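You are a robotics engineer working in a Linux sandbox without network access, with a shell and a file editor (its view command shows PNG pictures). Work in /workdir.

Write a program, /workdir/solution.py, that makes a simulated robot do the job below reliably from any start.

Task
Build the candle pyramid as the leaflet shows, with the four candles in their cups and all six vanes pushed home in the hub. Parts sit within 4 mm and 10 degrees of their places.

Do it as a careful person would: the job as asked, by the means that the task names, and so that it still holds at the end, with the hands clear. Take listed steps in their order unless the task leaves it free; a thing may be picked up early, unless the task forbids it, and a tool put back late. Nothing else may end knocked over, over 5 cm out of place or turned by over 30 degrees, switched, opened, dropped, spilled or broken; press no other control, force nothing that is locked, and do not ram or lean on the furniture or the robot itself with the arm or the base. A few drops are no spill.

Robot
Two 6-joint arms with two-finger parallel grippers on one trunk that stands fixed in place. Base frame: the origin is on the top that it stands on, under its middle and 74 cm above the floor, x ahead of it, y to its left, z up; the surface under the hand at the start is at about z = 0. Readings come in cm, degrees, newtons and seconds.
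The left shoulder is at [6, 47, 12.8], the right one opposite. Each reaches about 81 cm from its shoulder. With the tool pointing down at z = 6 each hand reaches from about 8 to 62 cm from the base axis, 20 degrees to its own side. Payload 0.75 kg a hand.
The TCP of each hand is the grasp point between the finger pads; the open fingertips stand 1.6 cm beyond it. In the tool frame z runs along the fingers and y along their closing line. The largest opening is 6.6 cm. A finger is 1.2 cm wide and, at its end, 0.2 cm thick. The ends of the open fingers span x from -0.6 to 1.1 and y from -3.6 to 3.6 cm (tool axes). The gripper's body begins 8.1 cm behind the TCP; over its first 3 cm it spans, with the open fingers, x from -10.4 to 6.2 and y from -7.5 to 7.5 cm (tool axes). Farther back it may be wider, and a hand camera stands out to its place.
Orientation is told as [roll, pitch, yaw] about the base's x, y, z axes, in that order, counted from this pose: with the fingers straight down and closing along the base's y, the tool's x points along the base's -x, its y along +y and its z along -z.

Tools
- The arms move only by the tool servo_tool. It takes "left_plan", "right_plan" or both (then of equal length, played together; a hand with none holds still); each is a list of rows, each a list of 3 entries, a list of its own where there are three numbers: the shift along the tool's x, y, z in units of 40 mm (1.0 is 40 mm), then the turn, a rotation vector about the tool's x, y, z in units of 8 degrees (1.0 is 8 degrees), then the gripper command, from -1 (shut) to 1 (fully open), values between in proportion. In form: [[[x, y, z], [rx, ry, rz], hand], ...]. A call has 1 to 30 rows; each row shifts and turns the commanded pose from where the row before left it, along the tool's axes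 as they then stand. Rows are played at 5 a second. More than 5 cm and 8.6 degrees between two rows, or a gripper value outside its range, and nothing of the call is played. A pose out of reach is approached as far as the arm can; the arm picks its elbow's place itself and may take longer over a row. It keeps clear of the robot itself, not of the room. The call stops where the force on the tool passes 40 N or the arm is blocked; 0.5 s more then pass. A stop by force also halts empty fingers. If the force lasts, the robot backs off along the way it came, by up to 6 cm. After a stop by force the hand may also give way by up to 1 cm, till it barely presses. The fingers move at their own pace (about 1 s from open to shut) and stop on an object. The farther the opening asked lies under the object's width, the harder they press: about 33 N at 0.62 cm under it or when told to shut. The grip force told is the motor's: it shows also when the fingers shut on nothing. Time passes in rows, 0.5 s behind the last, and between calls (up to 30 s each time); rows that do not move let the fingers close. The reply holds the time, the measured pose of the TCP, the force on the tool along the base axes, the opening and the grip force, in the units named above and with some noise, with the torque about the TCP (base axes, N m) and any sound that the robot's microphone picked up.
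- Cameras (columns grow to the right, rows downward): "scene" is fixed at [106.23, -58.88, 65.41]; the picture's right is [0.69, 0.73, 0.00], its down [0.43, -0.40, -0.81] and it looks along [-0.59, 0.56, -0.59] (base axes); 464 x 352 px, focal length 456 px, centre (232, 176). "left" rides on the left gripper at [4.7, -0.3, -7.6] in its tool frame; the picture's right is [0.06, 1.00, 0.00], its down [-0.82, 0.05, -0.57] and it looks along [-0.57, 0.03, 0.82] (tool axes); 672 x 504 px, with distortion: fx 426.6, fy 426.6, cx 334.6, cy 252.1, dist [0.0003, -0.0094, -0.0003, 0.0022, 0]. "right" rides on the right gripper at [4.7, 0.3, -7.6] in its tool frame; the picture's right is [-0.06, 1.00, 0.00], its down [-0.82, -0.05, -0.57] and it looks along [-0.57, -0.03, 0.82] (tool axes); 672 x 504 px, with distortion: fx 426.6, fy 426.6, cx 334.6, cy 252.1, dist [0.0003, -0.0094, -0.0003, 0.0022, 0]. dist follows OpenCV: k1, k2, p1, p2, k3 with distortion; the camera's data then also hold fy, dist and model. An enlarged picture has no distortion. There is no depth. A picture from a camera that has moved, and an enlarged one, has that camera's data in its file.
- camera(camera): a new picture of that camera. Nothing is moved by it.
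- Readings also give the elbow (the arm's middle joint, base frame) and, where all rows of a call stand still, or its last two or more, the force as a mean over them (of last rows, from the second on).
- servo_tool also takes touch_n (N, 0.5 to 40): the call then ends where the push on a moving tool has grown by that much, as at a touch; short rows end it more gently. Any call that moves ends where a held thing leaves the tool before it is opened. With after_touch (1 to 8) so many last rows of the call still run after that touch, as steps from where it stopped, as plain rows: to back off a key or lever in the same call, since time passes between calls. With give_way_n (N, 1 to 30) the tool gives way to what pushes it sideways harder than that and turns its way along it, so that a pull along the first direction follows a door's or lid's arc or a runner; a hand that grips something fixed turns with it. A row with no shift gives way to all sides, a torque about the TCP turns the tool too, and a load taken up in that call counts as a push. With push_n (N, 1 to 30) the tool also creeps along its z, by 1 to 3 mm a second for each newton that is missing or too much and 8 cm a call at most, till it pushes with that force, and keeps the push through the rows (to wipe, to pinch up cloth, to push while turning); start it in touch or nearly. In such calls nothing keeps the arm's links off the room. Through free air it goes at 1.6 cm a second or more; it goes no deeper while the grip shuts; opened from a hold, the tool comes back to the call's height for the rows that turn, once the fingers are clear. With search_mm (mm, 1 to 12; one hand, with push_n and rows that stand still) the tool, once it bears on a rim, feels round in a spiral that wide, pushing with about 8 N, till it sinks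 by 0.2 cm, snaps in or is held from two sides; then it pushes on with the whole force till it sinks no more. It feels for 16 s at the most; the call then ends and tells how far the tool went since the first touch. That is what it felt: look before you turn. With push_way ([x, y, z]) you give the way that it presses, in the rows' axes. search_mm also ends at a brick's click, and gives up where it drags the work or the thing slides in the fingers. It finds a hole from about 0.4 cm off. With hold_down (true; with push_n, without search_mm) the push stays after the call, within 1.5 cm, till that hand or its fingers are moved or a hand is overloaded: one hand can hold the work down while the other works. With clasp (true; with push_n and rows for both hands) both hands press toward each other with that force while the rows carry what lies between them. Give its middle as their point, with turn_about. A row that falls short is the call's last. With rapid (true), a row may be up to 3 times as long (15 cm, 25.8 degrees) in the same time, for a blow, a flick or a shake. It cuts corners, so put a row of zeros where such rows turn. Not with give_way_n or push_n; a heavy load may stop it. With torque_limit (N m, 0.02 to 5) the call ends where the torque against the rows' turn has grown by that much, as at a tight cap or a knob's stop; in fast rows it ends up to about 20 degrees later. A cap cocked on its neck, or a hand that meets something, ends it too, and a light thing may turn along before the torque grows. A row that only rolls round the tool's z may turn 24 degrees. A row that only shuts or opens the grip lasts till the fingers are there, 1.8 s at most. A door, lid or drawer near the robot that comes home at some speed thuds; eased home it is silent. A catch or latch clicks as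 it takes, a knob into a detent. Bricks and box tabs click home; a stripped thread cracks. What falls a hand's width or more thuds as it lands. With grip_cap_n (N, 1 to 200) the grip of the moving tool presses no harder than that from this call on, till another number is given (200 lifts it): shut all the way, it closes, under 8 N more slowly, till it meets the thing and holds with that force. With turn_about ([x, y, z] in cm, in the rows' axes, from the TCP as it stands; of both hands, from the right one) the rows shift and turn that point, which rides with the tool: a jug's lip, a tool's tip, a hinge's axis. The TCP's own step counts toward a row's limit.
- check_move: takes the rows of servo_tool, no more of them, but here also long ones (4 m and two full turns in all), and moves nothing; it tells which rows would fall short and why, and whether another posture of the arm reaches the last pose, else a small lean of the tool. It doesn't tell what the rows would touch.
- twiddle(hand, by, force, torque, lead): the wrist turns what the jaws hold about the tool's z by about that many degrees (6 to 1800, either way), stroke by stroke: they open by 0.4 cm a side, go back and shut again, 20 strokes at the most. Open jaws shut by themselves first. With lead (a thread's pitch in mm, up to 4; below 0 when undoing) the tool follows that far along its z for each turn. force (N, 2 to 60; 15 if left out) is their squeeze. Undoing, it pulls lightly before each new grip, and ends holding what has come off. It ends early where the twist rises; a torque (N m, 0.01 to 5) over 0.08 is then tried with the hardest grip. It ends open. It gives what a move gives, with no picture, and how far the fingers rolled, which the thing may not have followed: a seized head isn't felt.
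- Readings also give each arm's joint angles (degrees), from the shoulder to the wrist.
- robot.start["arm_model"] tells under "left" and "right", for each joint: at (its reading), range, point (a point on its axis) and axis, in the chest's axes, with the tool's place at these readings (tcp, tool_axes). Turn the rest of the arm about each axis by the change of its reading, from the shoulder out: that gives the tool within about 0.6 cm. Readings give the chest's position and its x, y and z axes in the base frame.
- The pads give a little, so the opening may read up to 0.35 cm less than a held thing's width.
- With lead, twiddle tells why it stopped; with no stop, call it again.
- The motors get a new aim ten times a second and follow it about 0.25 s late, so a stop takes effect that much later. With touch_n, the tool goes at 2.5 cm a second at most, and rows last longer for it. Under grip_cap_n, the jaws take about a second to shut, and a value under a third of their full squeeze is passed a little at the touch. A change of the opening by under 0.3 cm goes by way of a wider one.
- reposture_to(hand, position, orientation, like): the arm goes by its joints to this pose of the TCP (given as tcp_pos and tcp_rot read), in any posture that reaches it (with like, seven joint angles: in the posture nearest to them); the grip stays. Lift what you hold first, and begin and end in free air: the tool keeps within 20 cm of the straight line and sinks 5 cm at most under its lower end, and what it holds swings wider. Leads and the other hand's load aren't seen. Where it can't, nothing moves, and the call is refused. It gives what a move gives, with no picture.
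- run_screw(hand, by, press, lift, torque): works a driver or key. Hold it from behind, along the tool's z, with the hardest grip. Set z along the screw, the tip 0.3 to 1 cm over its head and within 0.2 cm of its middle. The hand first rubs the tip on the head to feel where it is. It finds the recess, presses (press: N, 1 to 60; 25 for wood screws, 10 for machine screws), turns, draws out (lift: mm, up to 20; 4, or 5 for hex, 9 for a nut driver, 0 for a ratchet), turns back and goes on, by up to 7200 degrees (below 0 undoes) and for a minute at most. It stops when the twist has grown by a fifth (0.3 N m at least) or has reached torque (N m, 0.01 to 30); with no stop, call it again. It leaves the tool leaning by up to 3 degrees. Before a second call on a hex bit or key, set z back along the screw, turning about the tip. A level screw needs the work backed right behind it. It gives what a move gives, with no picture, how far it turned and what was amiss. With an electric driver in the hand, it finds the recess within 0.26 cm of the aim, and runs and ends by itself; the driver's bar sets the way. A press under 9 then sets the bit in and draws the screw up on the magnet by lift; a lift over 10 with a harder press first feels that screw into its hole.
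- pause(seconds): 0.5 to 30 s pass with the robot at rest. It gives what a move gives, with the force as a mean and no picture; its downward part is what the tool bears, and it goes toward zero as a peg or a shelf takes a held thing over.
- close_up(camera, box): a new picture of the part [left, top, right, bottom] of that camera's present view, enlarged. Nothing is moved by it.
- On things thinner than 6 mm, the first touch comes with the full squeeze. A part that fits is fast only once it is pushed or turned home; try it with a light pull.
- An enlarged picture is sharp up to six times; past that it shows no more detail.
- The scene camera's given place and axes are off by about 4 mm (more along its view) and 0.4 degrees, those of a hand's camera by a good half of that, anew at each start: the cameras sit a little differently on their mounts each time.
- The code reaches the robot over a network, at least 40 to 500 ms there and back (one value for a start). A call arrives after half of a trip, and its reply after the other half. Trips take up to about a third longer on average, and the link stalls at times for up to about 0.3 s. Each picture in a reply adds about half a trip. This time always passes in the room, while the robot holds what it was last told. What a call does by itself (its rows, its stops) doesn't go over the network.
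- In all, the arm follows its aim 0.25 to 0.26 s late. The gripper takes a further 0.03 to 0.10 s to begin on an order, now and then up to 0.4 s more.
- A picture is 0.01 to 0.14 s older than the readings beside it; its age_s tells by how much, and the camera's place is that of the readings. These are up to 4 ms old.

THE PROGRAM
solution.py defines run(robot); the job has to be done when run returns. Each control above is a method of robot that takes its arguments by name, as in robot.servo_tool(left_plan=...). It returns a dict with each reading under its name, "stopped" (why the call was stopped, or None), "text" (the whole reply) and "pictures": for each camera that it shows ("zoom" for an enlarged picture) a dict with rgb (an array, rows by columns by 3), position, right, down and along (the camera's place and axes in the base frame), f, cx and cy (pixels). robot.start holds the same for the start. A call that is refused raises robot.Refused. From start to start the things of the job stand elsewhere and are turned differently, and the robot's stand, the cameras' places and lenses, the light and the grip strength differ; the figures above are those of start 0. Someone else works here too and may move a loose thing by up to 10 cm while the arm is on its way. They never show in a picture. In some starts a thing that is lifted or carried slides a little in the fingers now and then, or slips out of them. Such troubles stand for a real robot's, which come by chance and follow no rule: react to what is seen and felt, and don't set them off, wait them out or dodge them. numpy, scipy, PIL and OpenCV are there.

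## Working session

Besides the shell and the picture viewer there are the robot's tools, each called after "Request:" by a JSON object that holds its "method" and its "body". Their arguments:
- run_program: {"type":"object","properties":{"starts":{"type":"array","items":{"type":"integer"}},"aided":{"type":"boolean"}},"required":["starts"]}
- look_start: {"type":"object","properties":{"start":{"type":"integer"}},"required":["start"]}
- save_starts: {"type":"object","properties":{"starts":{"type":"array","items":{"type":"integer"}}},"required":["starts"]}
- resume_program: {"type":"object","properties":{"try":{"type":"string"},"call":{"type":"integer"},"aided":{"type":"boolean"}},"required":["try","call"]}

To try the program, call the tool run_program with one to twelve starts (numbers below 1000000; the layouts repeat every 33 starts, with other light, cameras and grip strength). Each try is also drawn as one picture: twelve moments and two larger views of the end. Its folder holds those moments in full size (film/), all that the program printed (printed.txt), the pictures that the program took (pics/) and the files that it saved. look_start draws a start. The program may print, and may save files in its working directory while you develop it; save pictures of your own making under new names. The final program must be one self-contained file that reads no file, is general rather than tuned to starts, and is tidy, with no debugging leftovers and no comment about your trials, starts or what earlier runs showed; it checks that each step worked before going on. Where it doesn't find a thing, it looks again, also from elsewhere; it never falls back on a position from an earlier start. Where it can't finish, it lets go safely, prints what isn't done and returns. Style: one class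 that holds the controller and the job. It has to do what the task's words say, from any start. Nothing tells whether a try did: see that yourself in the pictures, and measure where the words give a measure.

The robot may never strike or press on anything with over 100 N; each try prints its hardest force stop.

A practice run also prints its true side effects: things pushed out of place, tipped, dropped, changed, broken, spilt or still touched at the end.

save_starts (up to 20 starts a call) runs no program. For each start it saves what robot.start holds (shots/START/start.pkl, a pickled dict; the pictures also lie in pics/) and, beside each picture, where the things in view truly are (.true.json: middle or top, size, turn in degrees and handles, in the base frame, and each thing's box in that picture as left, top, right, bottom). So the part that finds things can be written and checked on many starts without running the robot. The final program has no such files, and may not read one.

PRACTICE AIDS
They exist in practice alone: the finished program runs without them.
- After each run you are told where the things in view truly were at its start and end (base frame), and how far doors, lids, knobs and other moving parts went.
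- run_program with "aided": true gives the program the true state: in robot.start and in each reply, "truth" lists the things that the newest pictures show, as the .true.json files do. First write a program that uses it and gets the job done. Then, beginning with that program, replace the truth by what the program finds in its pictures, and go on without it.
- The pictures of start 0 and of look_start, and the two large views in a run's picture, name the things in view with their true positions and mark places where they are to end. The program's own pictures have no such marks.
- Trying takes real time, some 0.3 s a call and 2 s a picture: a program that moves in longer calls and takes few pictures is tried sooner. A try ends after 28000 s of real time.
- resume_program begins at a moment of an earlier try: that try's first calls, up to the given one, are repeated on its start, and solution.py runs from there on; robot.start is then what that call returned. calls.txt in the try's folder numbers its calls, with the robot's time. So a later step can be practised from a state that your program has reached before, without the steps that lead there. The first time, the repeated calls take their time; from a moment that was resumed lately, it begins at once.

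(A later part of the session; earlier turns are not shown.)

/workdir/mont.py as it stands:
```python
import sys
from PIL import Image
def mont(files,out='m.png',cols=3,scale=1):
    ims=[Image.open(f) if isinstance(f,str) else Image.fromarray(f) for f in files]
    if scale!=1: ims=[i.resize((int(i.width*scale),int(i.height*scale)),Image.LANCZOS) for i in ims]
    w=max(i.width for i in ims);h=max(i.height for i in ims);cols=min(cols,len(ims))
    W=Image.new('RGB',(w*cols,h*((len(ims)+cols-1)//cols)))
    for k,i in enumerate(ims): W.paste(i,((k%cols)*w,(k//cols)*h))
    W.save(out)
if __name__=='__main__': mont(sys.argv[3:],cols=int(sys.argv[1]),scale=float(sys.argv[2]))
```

Request:
{"method": "run_program", "body": {"starts": [0,5,10,21], "aided": true}}

```text
start 0: the program crashed; ended at 148 s after 108 calls; force stops 0; side effects: none; picture: runs/007_start0/film.png
truly, at the start (base frame, cm): pyramid foot middle [48.0, -2.0, 2.9], turned 90.0 degrees; tree turntable middle [62.0, -19.8, 3.8], turned 80.0 degrees; turned post middle [53.2, -33.5, 2.2], turned 29.0 degrees; turned post middle [58.2, -33.4, 2.2], turned 29.0 degrees; pyramid yoke middle [64.5, 5.7, 2.0], turned 121.0 degrees; brass shaft middle [47.2, -29.0, 2.6], turned -180.0 degrees; small beeswax candle middle [40.3, -38.1, 4.3], turned 90.0 degrees; small beeswax candle middle [40.2, -33.3, 4.3], turned 90.0 degrees; small beeswax candle middle [40.2, -28.5, 4.3], turned 90.0 degrees; small beeswax candle middle [40.2, -23.7, 4.3], turned 90.0 degrees; vane hub middle [40.6, -16.6, 4.4], turned 90.0 degrees; pyramid vane middle [44.1, 11.5, 2.1], turned 90.0 degrees; pyramid vane middle [44.1, 17.7, 2.1], turned 90.0 degrees; pyramid vane middle [44.0, 23.9, 2.1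], turned 90.0 degrees; pyramid vane middle [44.0, 30.1, 2.1], turned 90.0 degrees; pyramid vane middle [58.1, 17.8, 2.1], turned 90.0 degrees
truly, at the end (base frame, cm): pyramid foot middle [48.0, -2.0, 2.9], turned 90.0 degrees; tree turntable middle [62.0, -19.8, 3.8], turned 80.0 degrees; turned post middle [53.2, -33.5, 2.2], turned 29.0 degrees; turned post middle [58.2, -33.4, 2.2], turned 29.0 degrees; pyramid yoke middle [64.5, 5.7, 2.0], turned 121.0 degrees; brass shaft middle [47.2, -29.0, 2.6], turned -180.0 degrees; small beeswax candle middle [40.3, -38.1, 4.3], turned 90.0 degrees; small beeswax candle middle [40.2, -33.3, 4.3], turned 90.0 degrees; small beeswax candle middle [40.2, -28.5, 4.3], turned 90.0 degrees; small beeswax candle middle [40.2, -23.7, 4.3], turned 90.0 degrees; vane hub middle [40.6, -16.6, 4.4], turned 90.0 degrees; pyramid vane middle [44.1, 11.5, 2.1], turned 90.0 degrees; pyramid vane middle [44.1, 17.7, 2.1], turned 90.0 degrees; pyramid vane middle [44.0, 23.9, 2.1], turned 90.0 degrees; pyramid vane middle [44.0, 30.1, 2.1], turned 90.0 degrees; pyramid vane middle [58.1, 17.8, 2.1], turned 90.0 degrees
t: 1.8
left_tcp_pos: [38.12, 31.83, 27.29]
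left_tcp_rot: [-0.1, -13.4, -24.6]
left_contact_force: [5.5, -2.3, 4.0]
left_moment: [0.03, 0.22, 0.03]
left_finger_gap: 6.59
left_finger_force: 0.1
left_joint angles: [25.3, -9.2, 0.0, 92.8, 0.0, 83.0, 0.6]
left_elbow: [7.02, 46.08, 43.26]
right_tcp_pos: [30.31, -18.05, 26.91]
right_tcp_rot: [-0.6, 0.4, 0.3]
right_contact_force: [-1.3, -0.2, -0.5]
right_moment: [0.01, 0.01, 0.01]
right_finger_gap: 6.6
right_finger_force: 0.1
right_joint angles: [50.0, 4.8, 0.0, 76.3, 0.0, 99.7, 49.7]
right_elbow: [11.36, -40.53, 42.35]
chest position: [-0.01, -0.0, 12.79]
chest axes: [[1.0, 0.0, 0.0], [0.0, 1.0, 0.0], [0.0, 0.0, 1.0]] [-0.18  1.22 -0.15  0.03  0.53 -0.57]
[ 0.2   1.32 -0.12 -0.04  0.4   0.2 ] 3.4
Traceback (most recent call last):
  File "solution.py", line 311, in run
    q=q0+d*rng.uniform(-8,8,6);b.play(h,[q]*int(rng.integers(1,5)),'rand')
                               ~~~~~~^^^^^^^^^^^^^^^^^^^^^^^^^^^^^^^^^^^^^
  File "solution.py", line 257, in play
    s.last=s.r.servo_tool(**{h+'_plan':rows[i:i+30]},**k)
           ~~~~~~~~~~~~~~^^^^^^^^^^^^^^^^^^^^^^^^^^^^^^^^
Refused: row 1 steps farther than a row can; nothing moved

start 5: the program crashed; ended at 131 s after 101 calls; force stops 0; side effects: none; picture: runs/007_start5/film.png
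truly, at the start (base frame, cm): pyramid foot middle [49.0, 5.0, 2.9], turned 90.0 degrees; tree turntable middle [66.9, -13.7, 3.8], turned -178.0 degrees; turned post middle [54.0, -26.5, 2.2], turned 31.0 degrees; turned post middle [59.0, -26.5, 2.2], turned 31.0 degrees; pyramid yoke middle [69.6, 21.7, 1.5], turned 85.0 degrees; brass shaft middle [48.0, -22.0, 2.6], turned 180.0 degrees; small beeswax candle middle [41.0, -31.0, 4.3], turned 90.0 degrees; small beeswax candle middle [41.0, -26.2, 4.3], turned 90.0 degrees; small beeswax candle middle [41.0, -21.4, 4.3], turned 90.0 degrees; small beeswax candle middle [41.0, -16.6, 4.3], turned 90.0 degrees; vane hub middle [41.5, -9.5, 4.4], turned 90.0 degrees; pyramid vane middle [45.2, 18.5, 2.1], turned 90.0 degrees; pyramid vane middle [45.2, 24.7, 2.1], turned 90.0 degrees; pyramid vane middle [45.2, 30.9, 2.1], turned 90.0 degrees; pyramid vane middle [45.2, 37.1, 2.1], turned 90.0 degrees; pyramid vane middle [59.2, 24.7, 2.1], turned 90.0 degrees
truly, at the end (base frame, cm): pyramid foot middle [49.0, 5.0, 2.9], turned 90.0 degrees; tree turntable middle [66.9, -13.7, 3.8], turned -178.0 degrees; turned post middle [54.0, -26.5, 2.2], turned 31.0 degrees; turned post middle [59.0, -26.5, 2.2], turned 31.0 degrees; pyramid yoke middle [69.6, 21.7, 1.5], turned 85.0 degrees; brass shaft middle [48.0, -22.0, 2.6], turned 180.0 degrees; small beeswax candle middle [41.0, -31.0, 4.3], turned 90.0 degrees; small beeswax candle middle [41.0, -26.2, 4.3], turned 90.0 degrees; small beeswax candle middle [41.0, -21.4, 4.3], turned 90.0 degrees; small beeswax candle middle [41.0, -16.6, 4.3], turned 90.0 degrees; vane hub middle [41.5, -9.5, 4.4], turned 90.0 degrees; pyramid vane middle [45.2, 18.5, 2.1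], turned 90.0 degrees; pyramid vane middle [45.2, 24.7, 2.1], turned 90.0 degrees; pyramid vane middle [45.2, 30.9, 2.1], turned 90.0 degrees; pyramid vane middle [45.2, 37.1, 2.1], turned 90.0 degrees; pyramid vane middle [59.2, 24.7, 2.1], turned 90.0 degrees
t: 1.5
left_tcp_pos: [38.13, 31.79, 27.22]
left_tcp_rot: [-0.1, -13.5, -24.7]
left_contact_force: [5.8, -2.8, 4.0]
left_moment: [0.01, 0.12, 0.01]
left_finger_gap: 6.63
left_finger_force: 0.1
left_joint angles: [25.4, -9.2, 0.0, 92.9, -0.1, 82.9, 0.6]
left_elbow: [6.86, 46.6, 43.35]
right_tcp_pos: [32.61, -13.33, 26.67]
right_tcp_rot: [-0.6, 0.3, 0.3]
right_contact_force: [-1.1, -1.5, -1.3]
right_moment: [0.16, -0.12, 0.0]
right_finger_gap: 6.59
right_finger_force: 0.0
right_joint angles: [51.7, 15.8, 0.0, 61.5, -0.1, 103.4, 51.4]
right_elbow: [14.6, -36.05, 39.95]
chest position: [-0.0, 0.0, 12.81]
chest axes: [[1.0, 0.0, 0.0], [0.0, 1.0, 0.0], [0.0, 0.0, 1.0]] [-0.23  1.19  0.03  0.02  0.28 -0.52]
[ 0.12  1.21  0.02 -0.03  0.07  0.12] 3.0
Traceback (most recent call last):
  File "solution.py", line 311, in run
    q=q0+d*rng.uniform(-8,8,6);b.play(h,[q]*int(rng.integers(1,5)),'rand')
                               ~~~~~~^^^^^^^^^^^^^^^^^^^^^^^^^^^^^^^^^^^^^
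  File "solution.py", line 257, in play
    s.last=s.r.servo_tool(**{h+'_plan':rows[i:i+30]},**k)
           ~~~~~~~~~~~~~~^^^^^^^^^^^^^^^^^^^^^^^^^^^^^^^^
Refused: row 1 steps farther than a row can; nothing moved

start 10: the program crashed; ended at 182 s after 132 calls; force stops 0; side effects: none; picture: runs/007_start10/film.png
truly, at the start (base frame, cm): pyramid foot middle [49.2, 5.9, 2.9], turned 89.0 degrees; tree turntable middle [55.4, -11.5, 3.8], turned 141.0 degrees; turned post middle [53.6, -25.7, 2.2], turned 22.0 degrees; turned post middle [58.6, -25.8, 2.2], turned 22.0 degrees; pyramid yoke middle [65.9, 5.7, 2.0], turned 47.0 degrees; brass shaft middle [47.7, -21.1, 2.6], turned 179.0 degrees; small beeswax candle middle [40.5, -30.0, 4.3], turned 89.0 degrees; small beeswax candle middle [40.6, -25.2, 4.3], turned 89.0 degrees; small beeswax candle middle [40.7, -20.4, 4.3], turned 89.0 degrees; small beeswax candle middle [40.7, -15.6, 4.3], turned 89.0 degrees; vane hub middle [41.4, -8.5, 4.4], turned 89.0 degrees; pyramid vane middle [45.6, 19.5, 2.1], turned 89.0 degrees; pyramid vane middle [45.7, 25.7, 2.1], turned 89.0 degrees; pyramid vane middle [45.8, 31.9, 2.1], turned 89.0 degrees; pyramid vane middle [46.0, 38.1, 2.1], turned 89.0 degrees; pyramid vane middle [59.7, 25.4, 2.1], turned 89.0 degrees
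truly, at the end (base frame, cm): pyramid foot middle [49.2, 5.9, 2.9], turned 89.0 degrees; tree turntable middle [55.4, -11.5, 3.8], turned 141.0 degrees; turned post middle [53.6, -25.7, 2.2], turned 22.0 degrees; turned post middle [58.6, -25.8, 2.2], turned 22.0 degrees; pyramid yoke middle [65.9, 5.7, 2.0], turned 47.0 degrees; brass shaft middle [47.7, -21.1, 2.6], turned 179.0 degrees; small beeswax candle middle [40.5, -30.0, 4.3], turned 89.0 degrees; small beeswax candle middle [40.6, -25.2, 4.3], turned 89.0 degrees; small beeswax candle middle [40.7, -20.4, 4.3], turned 89.0 degrees; small beeswax candle middle [40.7, -15.6, 4.3], turned 89.0 degrees; vane hub middle [41.4, -8.5, 4.4], turned 89.0 degrees; pyramid vane middle [45.6, 19.5, 2.1], turned 89.0 degrees; pyramid vane middle [45.7, 25.7, 2.1], turned 89.0 degrees; pyramid vane middle [45.8, 31.9, 2.1], turned 89.0 degrees; pyramid vane middle [46.0, 38.1, 2.1], turned 89.0 degrees; pyramid vane middle [59.7, 25.4, 2.1], turned 89.0 degrees
t: 1.6
left_tcp_pos: [38.22, 31.83, 27.21]
left_tcp_rot: [0.1, -13.6, -24.9]
left_contact_force: [5.1, -2.6, 4.2]
left_moment: [0.12, 0.16, 0.03]
left_finger_gap: 6.59
left_finger_force: 0.0
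left_joint angles: [25.3, -9.2, 0.0, 92.9, -0.2, 82.7, 0.3]
left_elbow: [7.02, 46.63, 43.34]
right_tcp_pos: [32.46, -13.67, 22.84]
right_tcp_rot: [-0.7, 0.8, 0.3]
right_contact_force: [-1.0, -1.6, -1.7]
right_moment: [0.14, -0.14, 0.0]
right_finger_gap: 6.59
right_finger_force: 0.3
right_joint angles: [51.5, 14.0, 0.0, 71.5, 0.2, 95.5, 51.2]
right_elbow: [13.89, -36.86, 40.68]
chest position: [0.01, 0.01, 12.81]
chest axes: [[1.0, 0.0001, 0.0], [-0.0001, 1.0, 0.0], [0.0, 0.0, 1.0]] [-0.19  1.25  0.01  0.17  0.15 -0.3 ]
[0.12 0.98 0.21 0.08 0.11 0.5 ] 3.3
Traceback (most recent call last):
  File "solution.py", line 311, in run
    q=q0+d*rng.uniform(-8,8,6);b.play(h,[q]*int(rng.integers(1,5)),'rand')
                               ~~~~~~^^^^^^^^^^^^^^^^^^^^^^^^^^^^^^^^^^^^^
  File "solution.py", line 257, in play
    s.last=s.r.servo_tool(**{h+'_plan':rows[i:i+30]},**k)
           ~~~~~~~~~~~~~~^^^^^^^^^^^^^^^^^^^^^^^^^^^^^^^^
Refused: row 1 steps farther than a row can; nothing moved

start 21: the program crashed; ended at 142 s after 99 calls; force stops 0; side effects: none; picture: runs/007_start21/film.png
truly, at the start (base frame, cm): pyramid foot middle [48.3, 4.4, 2.9], turned 90.0 degrees; tree turntable middle [64.0, -5.2, 3.8], turned 17.0 degrees; turned post middle [53.6, -27.1, 2.2], turned 27.0 degrees; turned post middle [58.6, -27.0, 2.2], turned 27.0 degrees; pyramid yoke middle [62.6, 11.5, 2.0], turned 65.0 degrees; brass shaft middle [47.6, -22.6, 2.6], turned -180.0 degrees; small beeswax candle middle [40.6, -31.7, 4.3], turned 90.0 degrees; small beeswax candle middle [40.6, -26.9, 4.3], turned 90.0 degrees; small beeswax candle middle [40.5, -22.1, 4.3], turned 90.0 degrees; small beeswax candle middle [40.5, -17.3, 4.3], turned 90.0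 degrees; vane hub middle [41.0, -10.2, 4.4], turned 90.0 degrees; pyramid vane middle [44.4, 17.9, 2.1], turned 90.0 degrees; pyramid vane middle [44.4, 24.1, 2.1], turned 90.0 degrees; pyramid vane middle [44.3, 30.3, 2.1], turned 90.0 degrees; pyramid vane middle [44.3, 36.5, 2.1], turned 90.0 degrees; pyramid vane middle [58.4, 24.2, 2.1], turned 90.0 degrees
truly, at the end (base frame, cm): pyramid foot middle [48.3, 4.4, 2.9], turned 90.0 degrees; tree turntable middle [64.0, -5.2, 3.8], turned 17.0 degrees; turned post middle [53.6, -27.1, 2.2], turned 48.0 degrees; turned post middle [58.6, -27.0, 2.2], turned 48.0 degrees; pyramid yoke middle [62.6, 11.5, 2.0], turned 65.0 degrees; brass shaft middle [47.6, -22.6, 2.6], turned -180.0 degrees; small beeswax candle middle [40.6, -31.7, 4.3], turned 90.0 degrees; small beeswax candle middle [40.6, -26.9, 4.3], turned 90.0 degrees; small beeswax candle middle [40.5, -22.1, 4.3], turned 90.0 degrees; small beeswax candle middle [40.5, -17.3, 4.3], turned 90.0 degrees; vane hub middle [49.7, -10.6, 4.0], turned 63.0 degrees; pyramid vane middle [44.4, 17.9, 2.1], turned 90.0 degrees; pyramid vane middle [44.4, 24.1, 2.1], turned 90.0 degrees; pyramid vane middle [44.3, 30.3, 2.1], turned 90.0 degrees; pyramid vane middle [44.3, 36.5, 2.1], turned 90.0 degrees; pyramid vane middle [58.4, 24.2, 2.1], turned 90.0 degrees
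t: 1.6
left_tcp_pos: [38.18, 31.91, 27.24]
left_tcp_rot: [0.1, -13.6, -25.0]
left_contact_force: [6.1, -3.5, 3.4]
left_moment: [0.12, 0.1, 0.0]
left_finger_gap: 6.6
left_finger_force: 0.2
left_joint angles: [25.2, -9.3, 0.0, 92.9, -0.2, 82.8, 0.2]
left_elbow: [6.99, 46.71, 43.48]
right_tcp_pos: [35.49, -21.84, 22.91]
right_tcp_rot: [-0.5, 0.8, 0.2]
right_contact_force: [0.9, 0.6, 0.9]
right_moment: [-0.12, 0.03, 0.01]
right_finger_gap: 6.61
right_finger_force: 0.0
right_joint angles: [40.4, 6.1, 0.0, 82.3, 0.2, 92.6, 40.1]
right_elbow: [12.67, -41.26, 41.95]
chest position: [0.01, -0.01, 12.82]
chest axes: [[1.0, 0.0, 0.0], [0.0, 1.0, 0.0], [0.0, 0.0, 1.0]] [-0.07  1.12  0.08  0.11  0.2  -0.09]
[ 0.08  1.3  -0.13  0.16  0.43  0.15] 3.2
Traceback (most recent call last):
  File "solution.py", line 311, in run
    q=q0+d*rng.uniform(-8,8,6);b.play(h,[q]*int(rng.integers(1,5)),'rand')
                               ~~~~~~^^^^^^^^^^^^^^^^^^^^^^^^^^^^^^^^^^^^^
  File "solution.py", line 257, in play
    s.last=s.r.servo_tool(**{h+'_plan':rows[i:i+30]},**k)
           ~~~~~~~~~~~~~~^^^^^^^^^^^^^^^^^^^^^^^^^^^^^^^^
Refused: row 1 steps farther than a row can; nothing moved
```

```bash
cd /workdir; ls runs/007_start21/film; python3 mont.py 4 0.7 $(ls runs/007_start21/film/* | head -12)
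sed -i 's/rng.uniform(-8,8,6)/rng.uniform(-4,4,6)/; s/print(b.last\[.text.\],b.err(.left.))/pass/' exp/e3.py; cat src/a_geom.py src/a_kin.py exp/base2.py exp/e3.py > solution.py
```

```text
00_0s.png
01_11s.png
02_25s.png
03_43s.png
04_56s.png
05_71s.png
06_80s.png
07_92s.png
08_105s.png
09_118s.png
10_133s.png
11_142s.png
```

View /workdir/m.png

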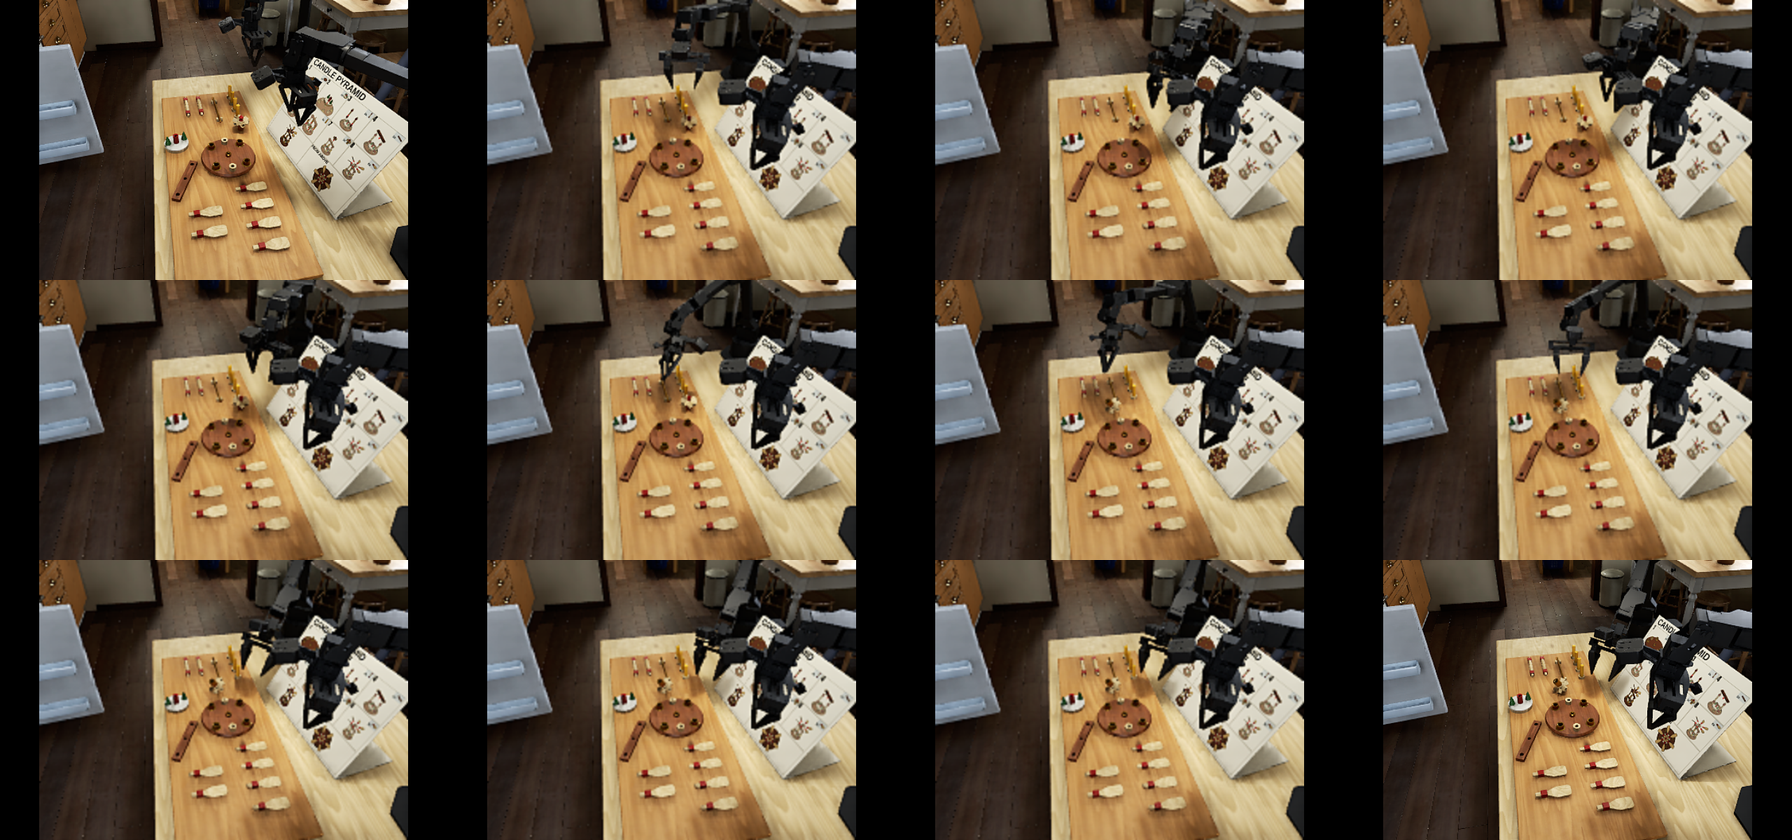

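Request:
{"method": "run_program", "body": {"starts": [0,5,10], "aided": true}}

```text
start 0: the program ran to its end; ended at 263 s after 183 calls; force stops 0; side effects: none; picture: runs/008_start0/film.png
truly, at the start (base frame, cm): pyramid foot middle [48.0, -2.0, 2.9], turned 90.0 degrees; tree turntable middle [62.0, -19.8, 3.8], turned 80.0 degrees; turned post middle [53.2, -33.5, 2.2], turned 29.0 degrees; turned post middle [58.2, -33.4, 2.2], turned 29.0 degrees; pyramid yoke middle [64.5, 5.7, 2.0], turned 121.0 degrees; brass shaft middle [47.2, -29.0, 2.6], turned -180.0 degrees; small beeswax candle middle [40.3, -38.1, 4.3], turned 90.0 degrees; small beeswax candle middle [40.2, -33.3, 4.3], turned 90.0 degrees; small beeswax candle middle [40.2, -28.5, 4.3], turned 90.0 degrees; small beeswax candle middle [40.2, -23.7, 4.3], turned 90.0 degrees; vane hub middle [40.6, -16.6, 4.4], turned 90.0 degrees; pyramid vane middle [44.1, 11.5, 2.1], turned 90.0 degrees; pyramid vane middle [44.1, 17.7, 2.1], turned 90.0 degrees; pyramid vane middle [44.0, 23.9, 2.1], turned 90.0 degrees; pyramid vane middle [44.0, 30.1, 2.1], turned 90.0 degrees; pyramid vane middle [58.1, 17.8, 2.1], turned 90.0 degrees
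truly, at the end (base frame, cm): pyramid foot middle [48.0, -2.0, 2.9], turned 90.0 degrees; tree turntable middle [62.0, -19.8, 3.8], turned 80.0 degrees; turned post middle [53.2, -33.5, 2.2], turned 29.0 degrees; turned post middle [58.2, -33.4, 2.2], turned 29.0 degrees; pyramid yoke middle [64.5, 5.7, 2.0], turned 121.0 degrees; brass shaft middle [47.2, -29.0, 2.6], turned -180.0 degrees; small beeswax candle middle [40.3, -38.1, 4.3], turned 90.0 degrees; small beeswax candle middle [40.2, -33.3, 4.3], turned 90.0 degrees; small beeswax candle middle [40.2, -28.5, 4.3], turned 90.0 degrees; small beeswax candle middle [40.2, -23.7, 4.3], turned 90.0 degrees; vane hub middle [40.6, -16.6, 4.4], turned 90.0 degrees; pyramid vane middle [44.1, 11.5, 2.1], turned 90.0 degrees; pyramid vane middle [44.1, 17.7, 2.1], turned 90.0 degrees; pyramid vane middle [44.0, 23.9, 2.1], turned 90.0 degrees; pyramid vane middle [44.0, 30.1, 2.1], turned 90.0 degrees; pyramid vane middle [58.1, 17.8, 2.1], turned 90.0 degrees
[ 0.27  1.08  0.1  -0.06  0.22  0.27] 3.4
317.9844100475311 262.2

start 5: the program ran to its end; ended at 230 s after 183 calls; force stops 0; side effects: none; picture: runs/008_start5/film.png
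truly, at the start (base frame, cm): pyramid foot middle [49.0, 5.0, 2.9], turned 90.0 degrees; tree turntable middle [66.9, -13.7, 3.8], turned -178.0 degrees; turned post middle [54.0, -26.5, 2.2], turned 31.0 degrees; turned post middle [59.0, -26.5, 2.2], turned 31.0 degrees; pyramid yoke middle [69.6, 21.7, 1.5], turned 85.0 degrees; brass shaft middle [48.0, -22.0, 2.6], turned 180.0 degrees; small beeswax candle middle [41.0, -31.0, 4.3], turned 90.0 degrees; small beeswax candle middle [41.0, -26.2, 4.3], turned 90.0 degrees; small beeswax candle middle [41.0, -21.4, 4.3], turned 90.0 degrees; small beeswax candle middle [41.0, -16.6, 4.3], turned 90.0 degrees; vane hub middle [41.5, -9.5, 4.4], turned 90.0 degrees; pyramid vane middle [45.2, 18.5, 2.1], turned 90.0 degrees; pyramid vane middle [45.2, 24.7, 2.1], turned 90.0 degrees; pyramid vane middle [45.2, 30.9, 2.1], turned 90.0 degrees; pyramid vane middle [45.2, 37.1, 2.1], turned 90.0 degrees; pyramid vane middle [59.2, 24.7, 2.1], turned 90.0 degrees
truly, at the end (base frame, cm): pyramid foot middle [49.0, 5.0, 2.9], turned 90.0 degrees; tree turntable middle [66.9, -13.7, 3.8], turned -178.0 degrees; turned post middle [54.0, -26.5, 2.2], turned 31.0 degrees; turned post middle [59.0, -26.5, 2.2], turned 31.0 degrees; pyramid yoke middle [69.6, 21.7, 1.5], turned 85.0 degrees; brass shaft middle [48.0, -22.0, 2.6], turned 180.0 degrees; small beeswax candle middle [41.0, -31.0, 4.3], turned 90.0 degrees; small beeswax candle middle [41.0, -26.2, 4.3], turned 90.0 degrees; small beeswax candle middle [41.0, -21.4, 4.3], turned 90.0 degrees; small beeswax candle middle [41.0, -16.6, 4.3], turned 90.0 degrees; vane hub middle [41.5, -9.5, 4.4], turned 90.0 degrees; pyramid vane middle [45.2, 18.5, 2.1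], turned 90.0 degrees; pyramid vane middle [45.2, 24.7, 2.1], turned 90.0 degrees; pyramid vane middle [45.2, 30.9, 2.1], turned 90.0 degrees; pyramid vane middle [45.2, 37.1, 2.1], turned 90.0 degrees; pyramid vane middle [59.2, 24.7, 2.1], turned 90.0 degrees
[ 0.01  1.13  0.17 -0.02  0.1   0.12] 3.0
299.78803181648254 229.4

start 10: the program ran to its end; ended at 274 s after 184 calls; force stops 0; side effects: none; picture: runs/008_start10/film.png
truly, at the start (base frame, cm): pyramid foot middle [49.2, 5.9, 2.9], turned 89.0 degrees; tree turntable middle [55.4, -11.5, 3.8], turned 141.0 degrees; turned post middle [53.6, -25.7, 2.2], turned 22.0 degrees; turned post middle [58.6, -25.8, 2.2], turned 22.0 degrees; pyramid yoke middle [65.9, 5.7, 2.0], turned 47.0 degrees; brass shaft middle [47.7, -21.1, 2.6], turned 179.0 degrees; small beeswax candle middle [40.5, -30.0, 4.3], turned 89.0 degrees; small beeswax candle middle [40.6, -25.2, 4.3], turned 89.0 degrees; small beeswax candle middle [40.7, -20.4, 4.3], turned 89.0 degrees; small beeswax candle middle [40.7, -15.6, 4.3], turned 89.0 degrees; vane hub middle [41.4, -8.5, 4.4], turned 89.0 degrees; pyramid vane middle [45.6, 19.5, 2.1], turned 89.0 degrees; pyramid vane middle [45.7, 25.7, 2.1], turned 89.0 degrees; pyramid vane middle [45.8, 31.9, 2.1], turned 89.0 degrees; pyramid vane middle [46.0, 38.1, 2.1], turned 89.0 degrees; pyramid vane middle [59.7, 25.4, 2.1], turned 89.0 degrees
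truly, at the end (base frame, cm): pyramid foot middle [49.2, 5.9, 2.9], turned 89.0 degrees; tree turntable middle [55.4, -11.5, 3.8], turned 141.0 degrees; turned post middle [53.6, -25.7, 2.2], turned 30.0 degrees; turned post middle [58.6, -25.8, 2.2], turned 30.0 degrees; pyramid yoke middle [65.9, 5.7, 2.0], turned 47.0 degrees; brass shaft middle [47.7, -21.1, 2.6], turned 179.0 degrees; small beeswax candle middle [40.5, -30.0, 4.3], turned 89.0 degrees; small beeswax candle middle [40.6, -25.2, 4.3], turned 89.0 degrees; small beeswax candle middle [40.7, -20.4, 4.3], turned 89.0 degrees; small beeswax candle middle [40.7, -15.6, 4.3], turned 89.0 degrees; vane hub middle [47.3, -10.4, 3.8], turned 85.0 degrees; pyramid vane middle [45.6, 19.5, 2.1], turned 89.0 degrees; pyramid vane middle [45.7, 25.7, 2.1], turned 89.0 degrees; pyramid vane middle [45.8, 31.9, 2.1], turned 89.0 degrees; pyramid vane middle [46.0, 38.1, 2.1], turned 89.0 degrees; pyramid vane middle [59.7, 25.4, 2.1], turned 89.0 degrees
[ 0.1   1.34 -0.18  0.14  0.53  0.27] 3.3
326.7272207736969 272.1
```

```bash
cd /workdir; ls; ls src exp runs; wc -l src/*.py exp/*.py
```

```text
exp
m.png
m_scene.png
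mont.py
pics
runs
shots
solution.py
src
start0
tr.py
exp:
P.json
base.py
base2.py
c_shim.py
d3.py
dims.py
dims2.py
e1.py
e2.py
e3.py
lib.py
obs.pkl
pm.py
t1.py

runs:
003_start2
004_start0
005_start0
006_start0
006_start10
006_start5
007_start0
007_start10
007_start21
007_start5
008_start0
008_start10
008_start5

src:
a_geom.py
a_kin.py
b_view.py
c_fit.py
  178 src/a_geom.py
   60 src/a_kin.py
  120 src/b_view.py
  131 src/c_fit.py
   48 exp/base.py
   47 exp/base2.py
    0 exp/c_shim.py
   19 exp/d3.py
   50 exp/dims.py
   46 exp/dims2.py
   13 exp/e1.py
   26 exp/e2.py
   34 exp/e3.py
   13 exp/lib.py
   53 exp/pm.py
    9 exp/t1.py
  847 total
```

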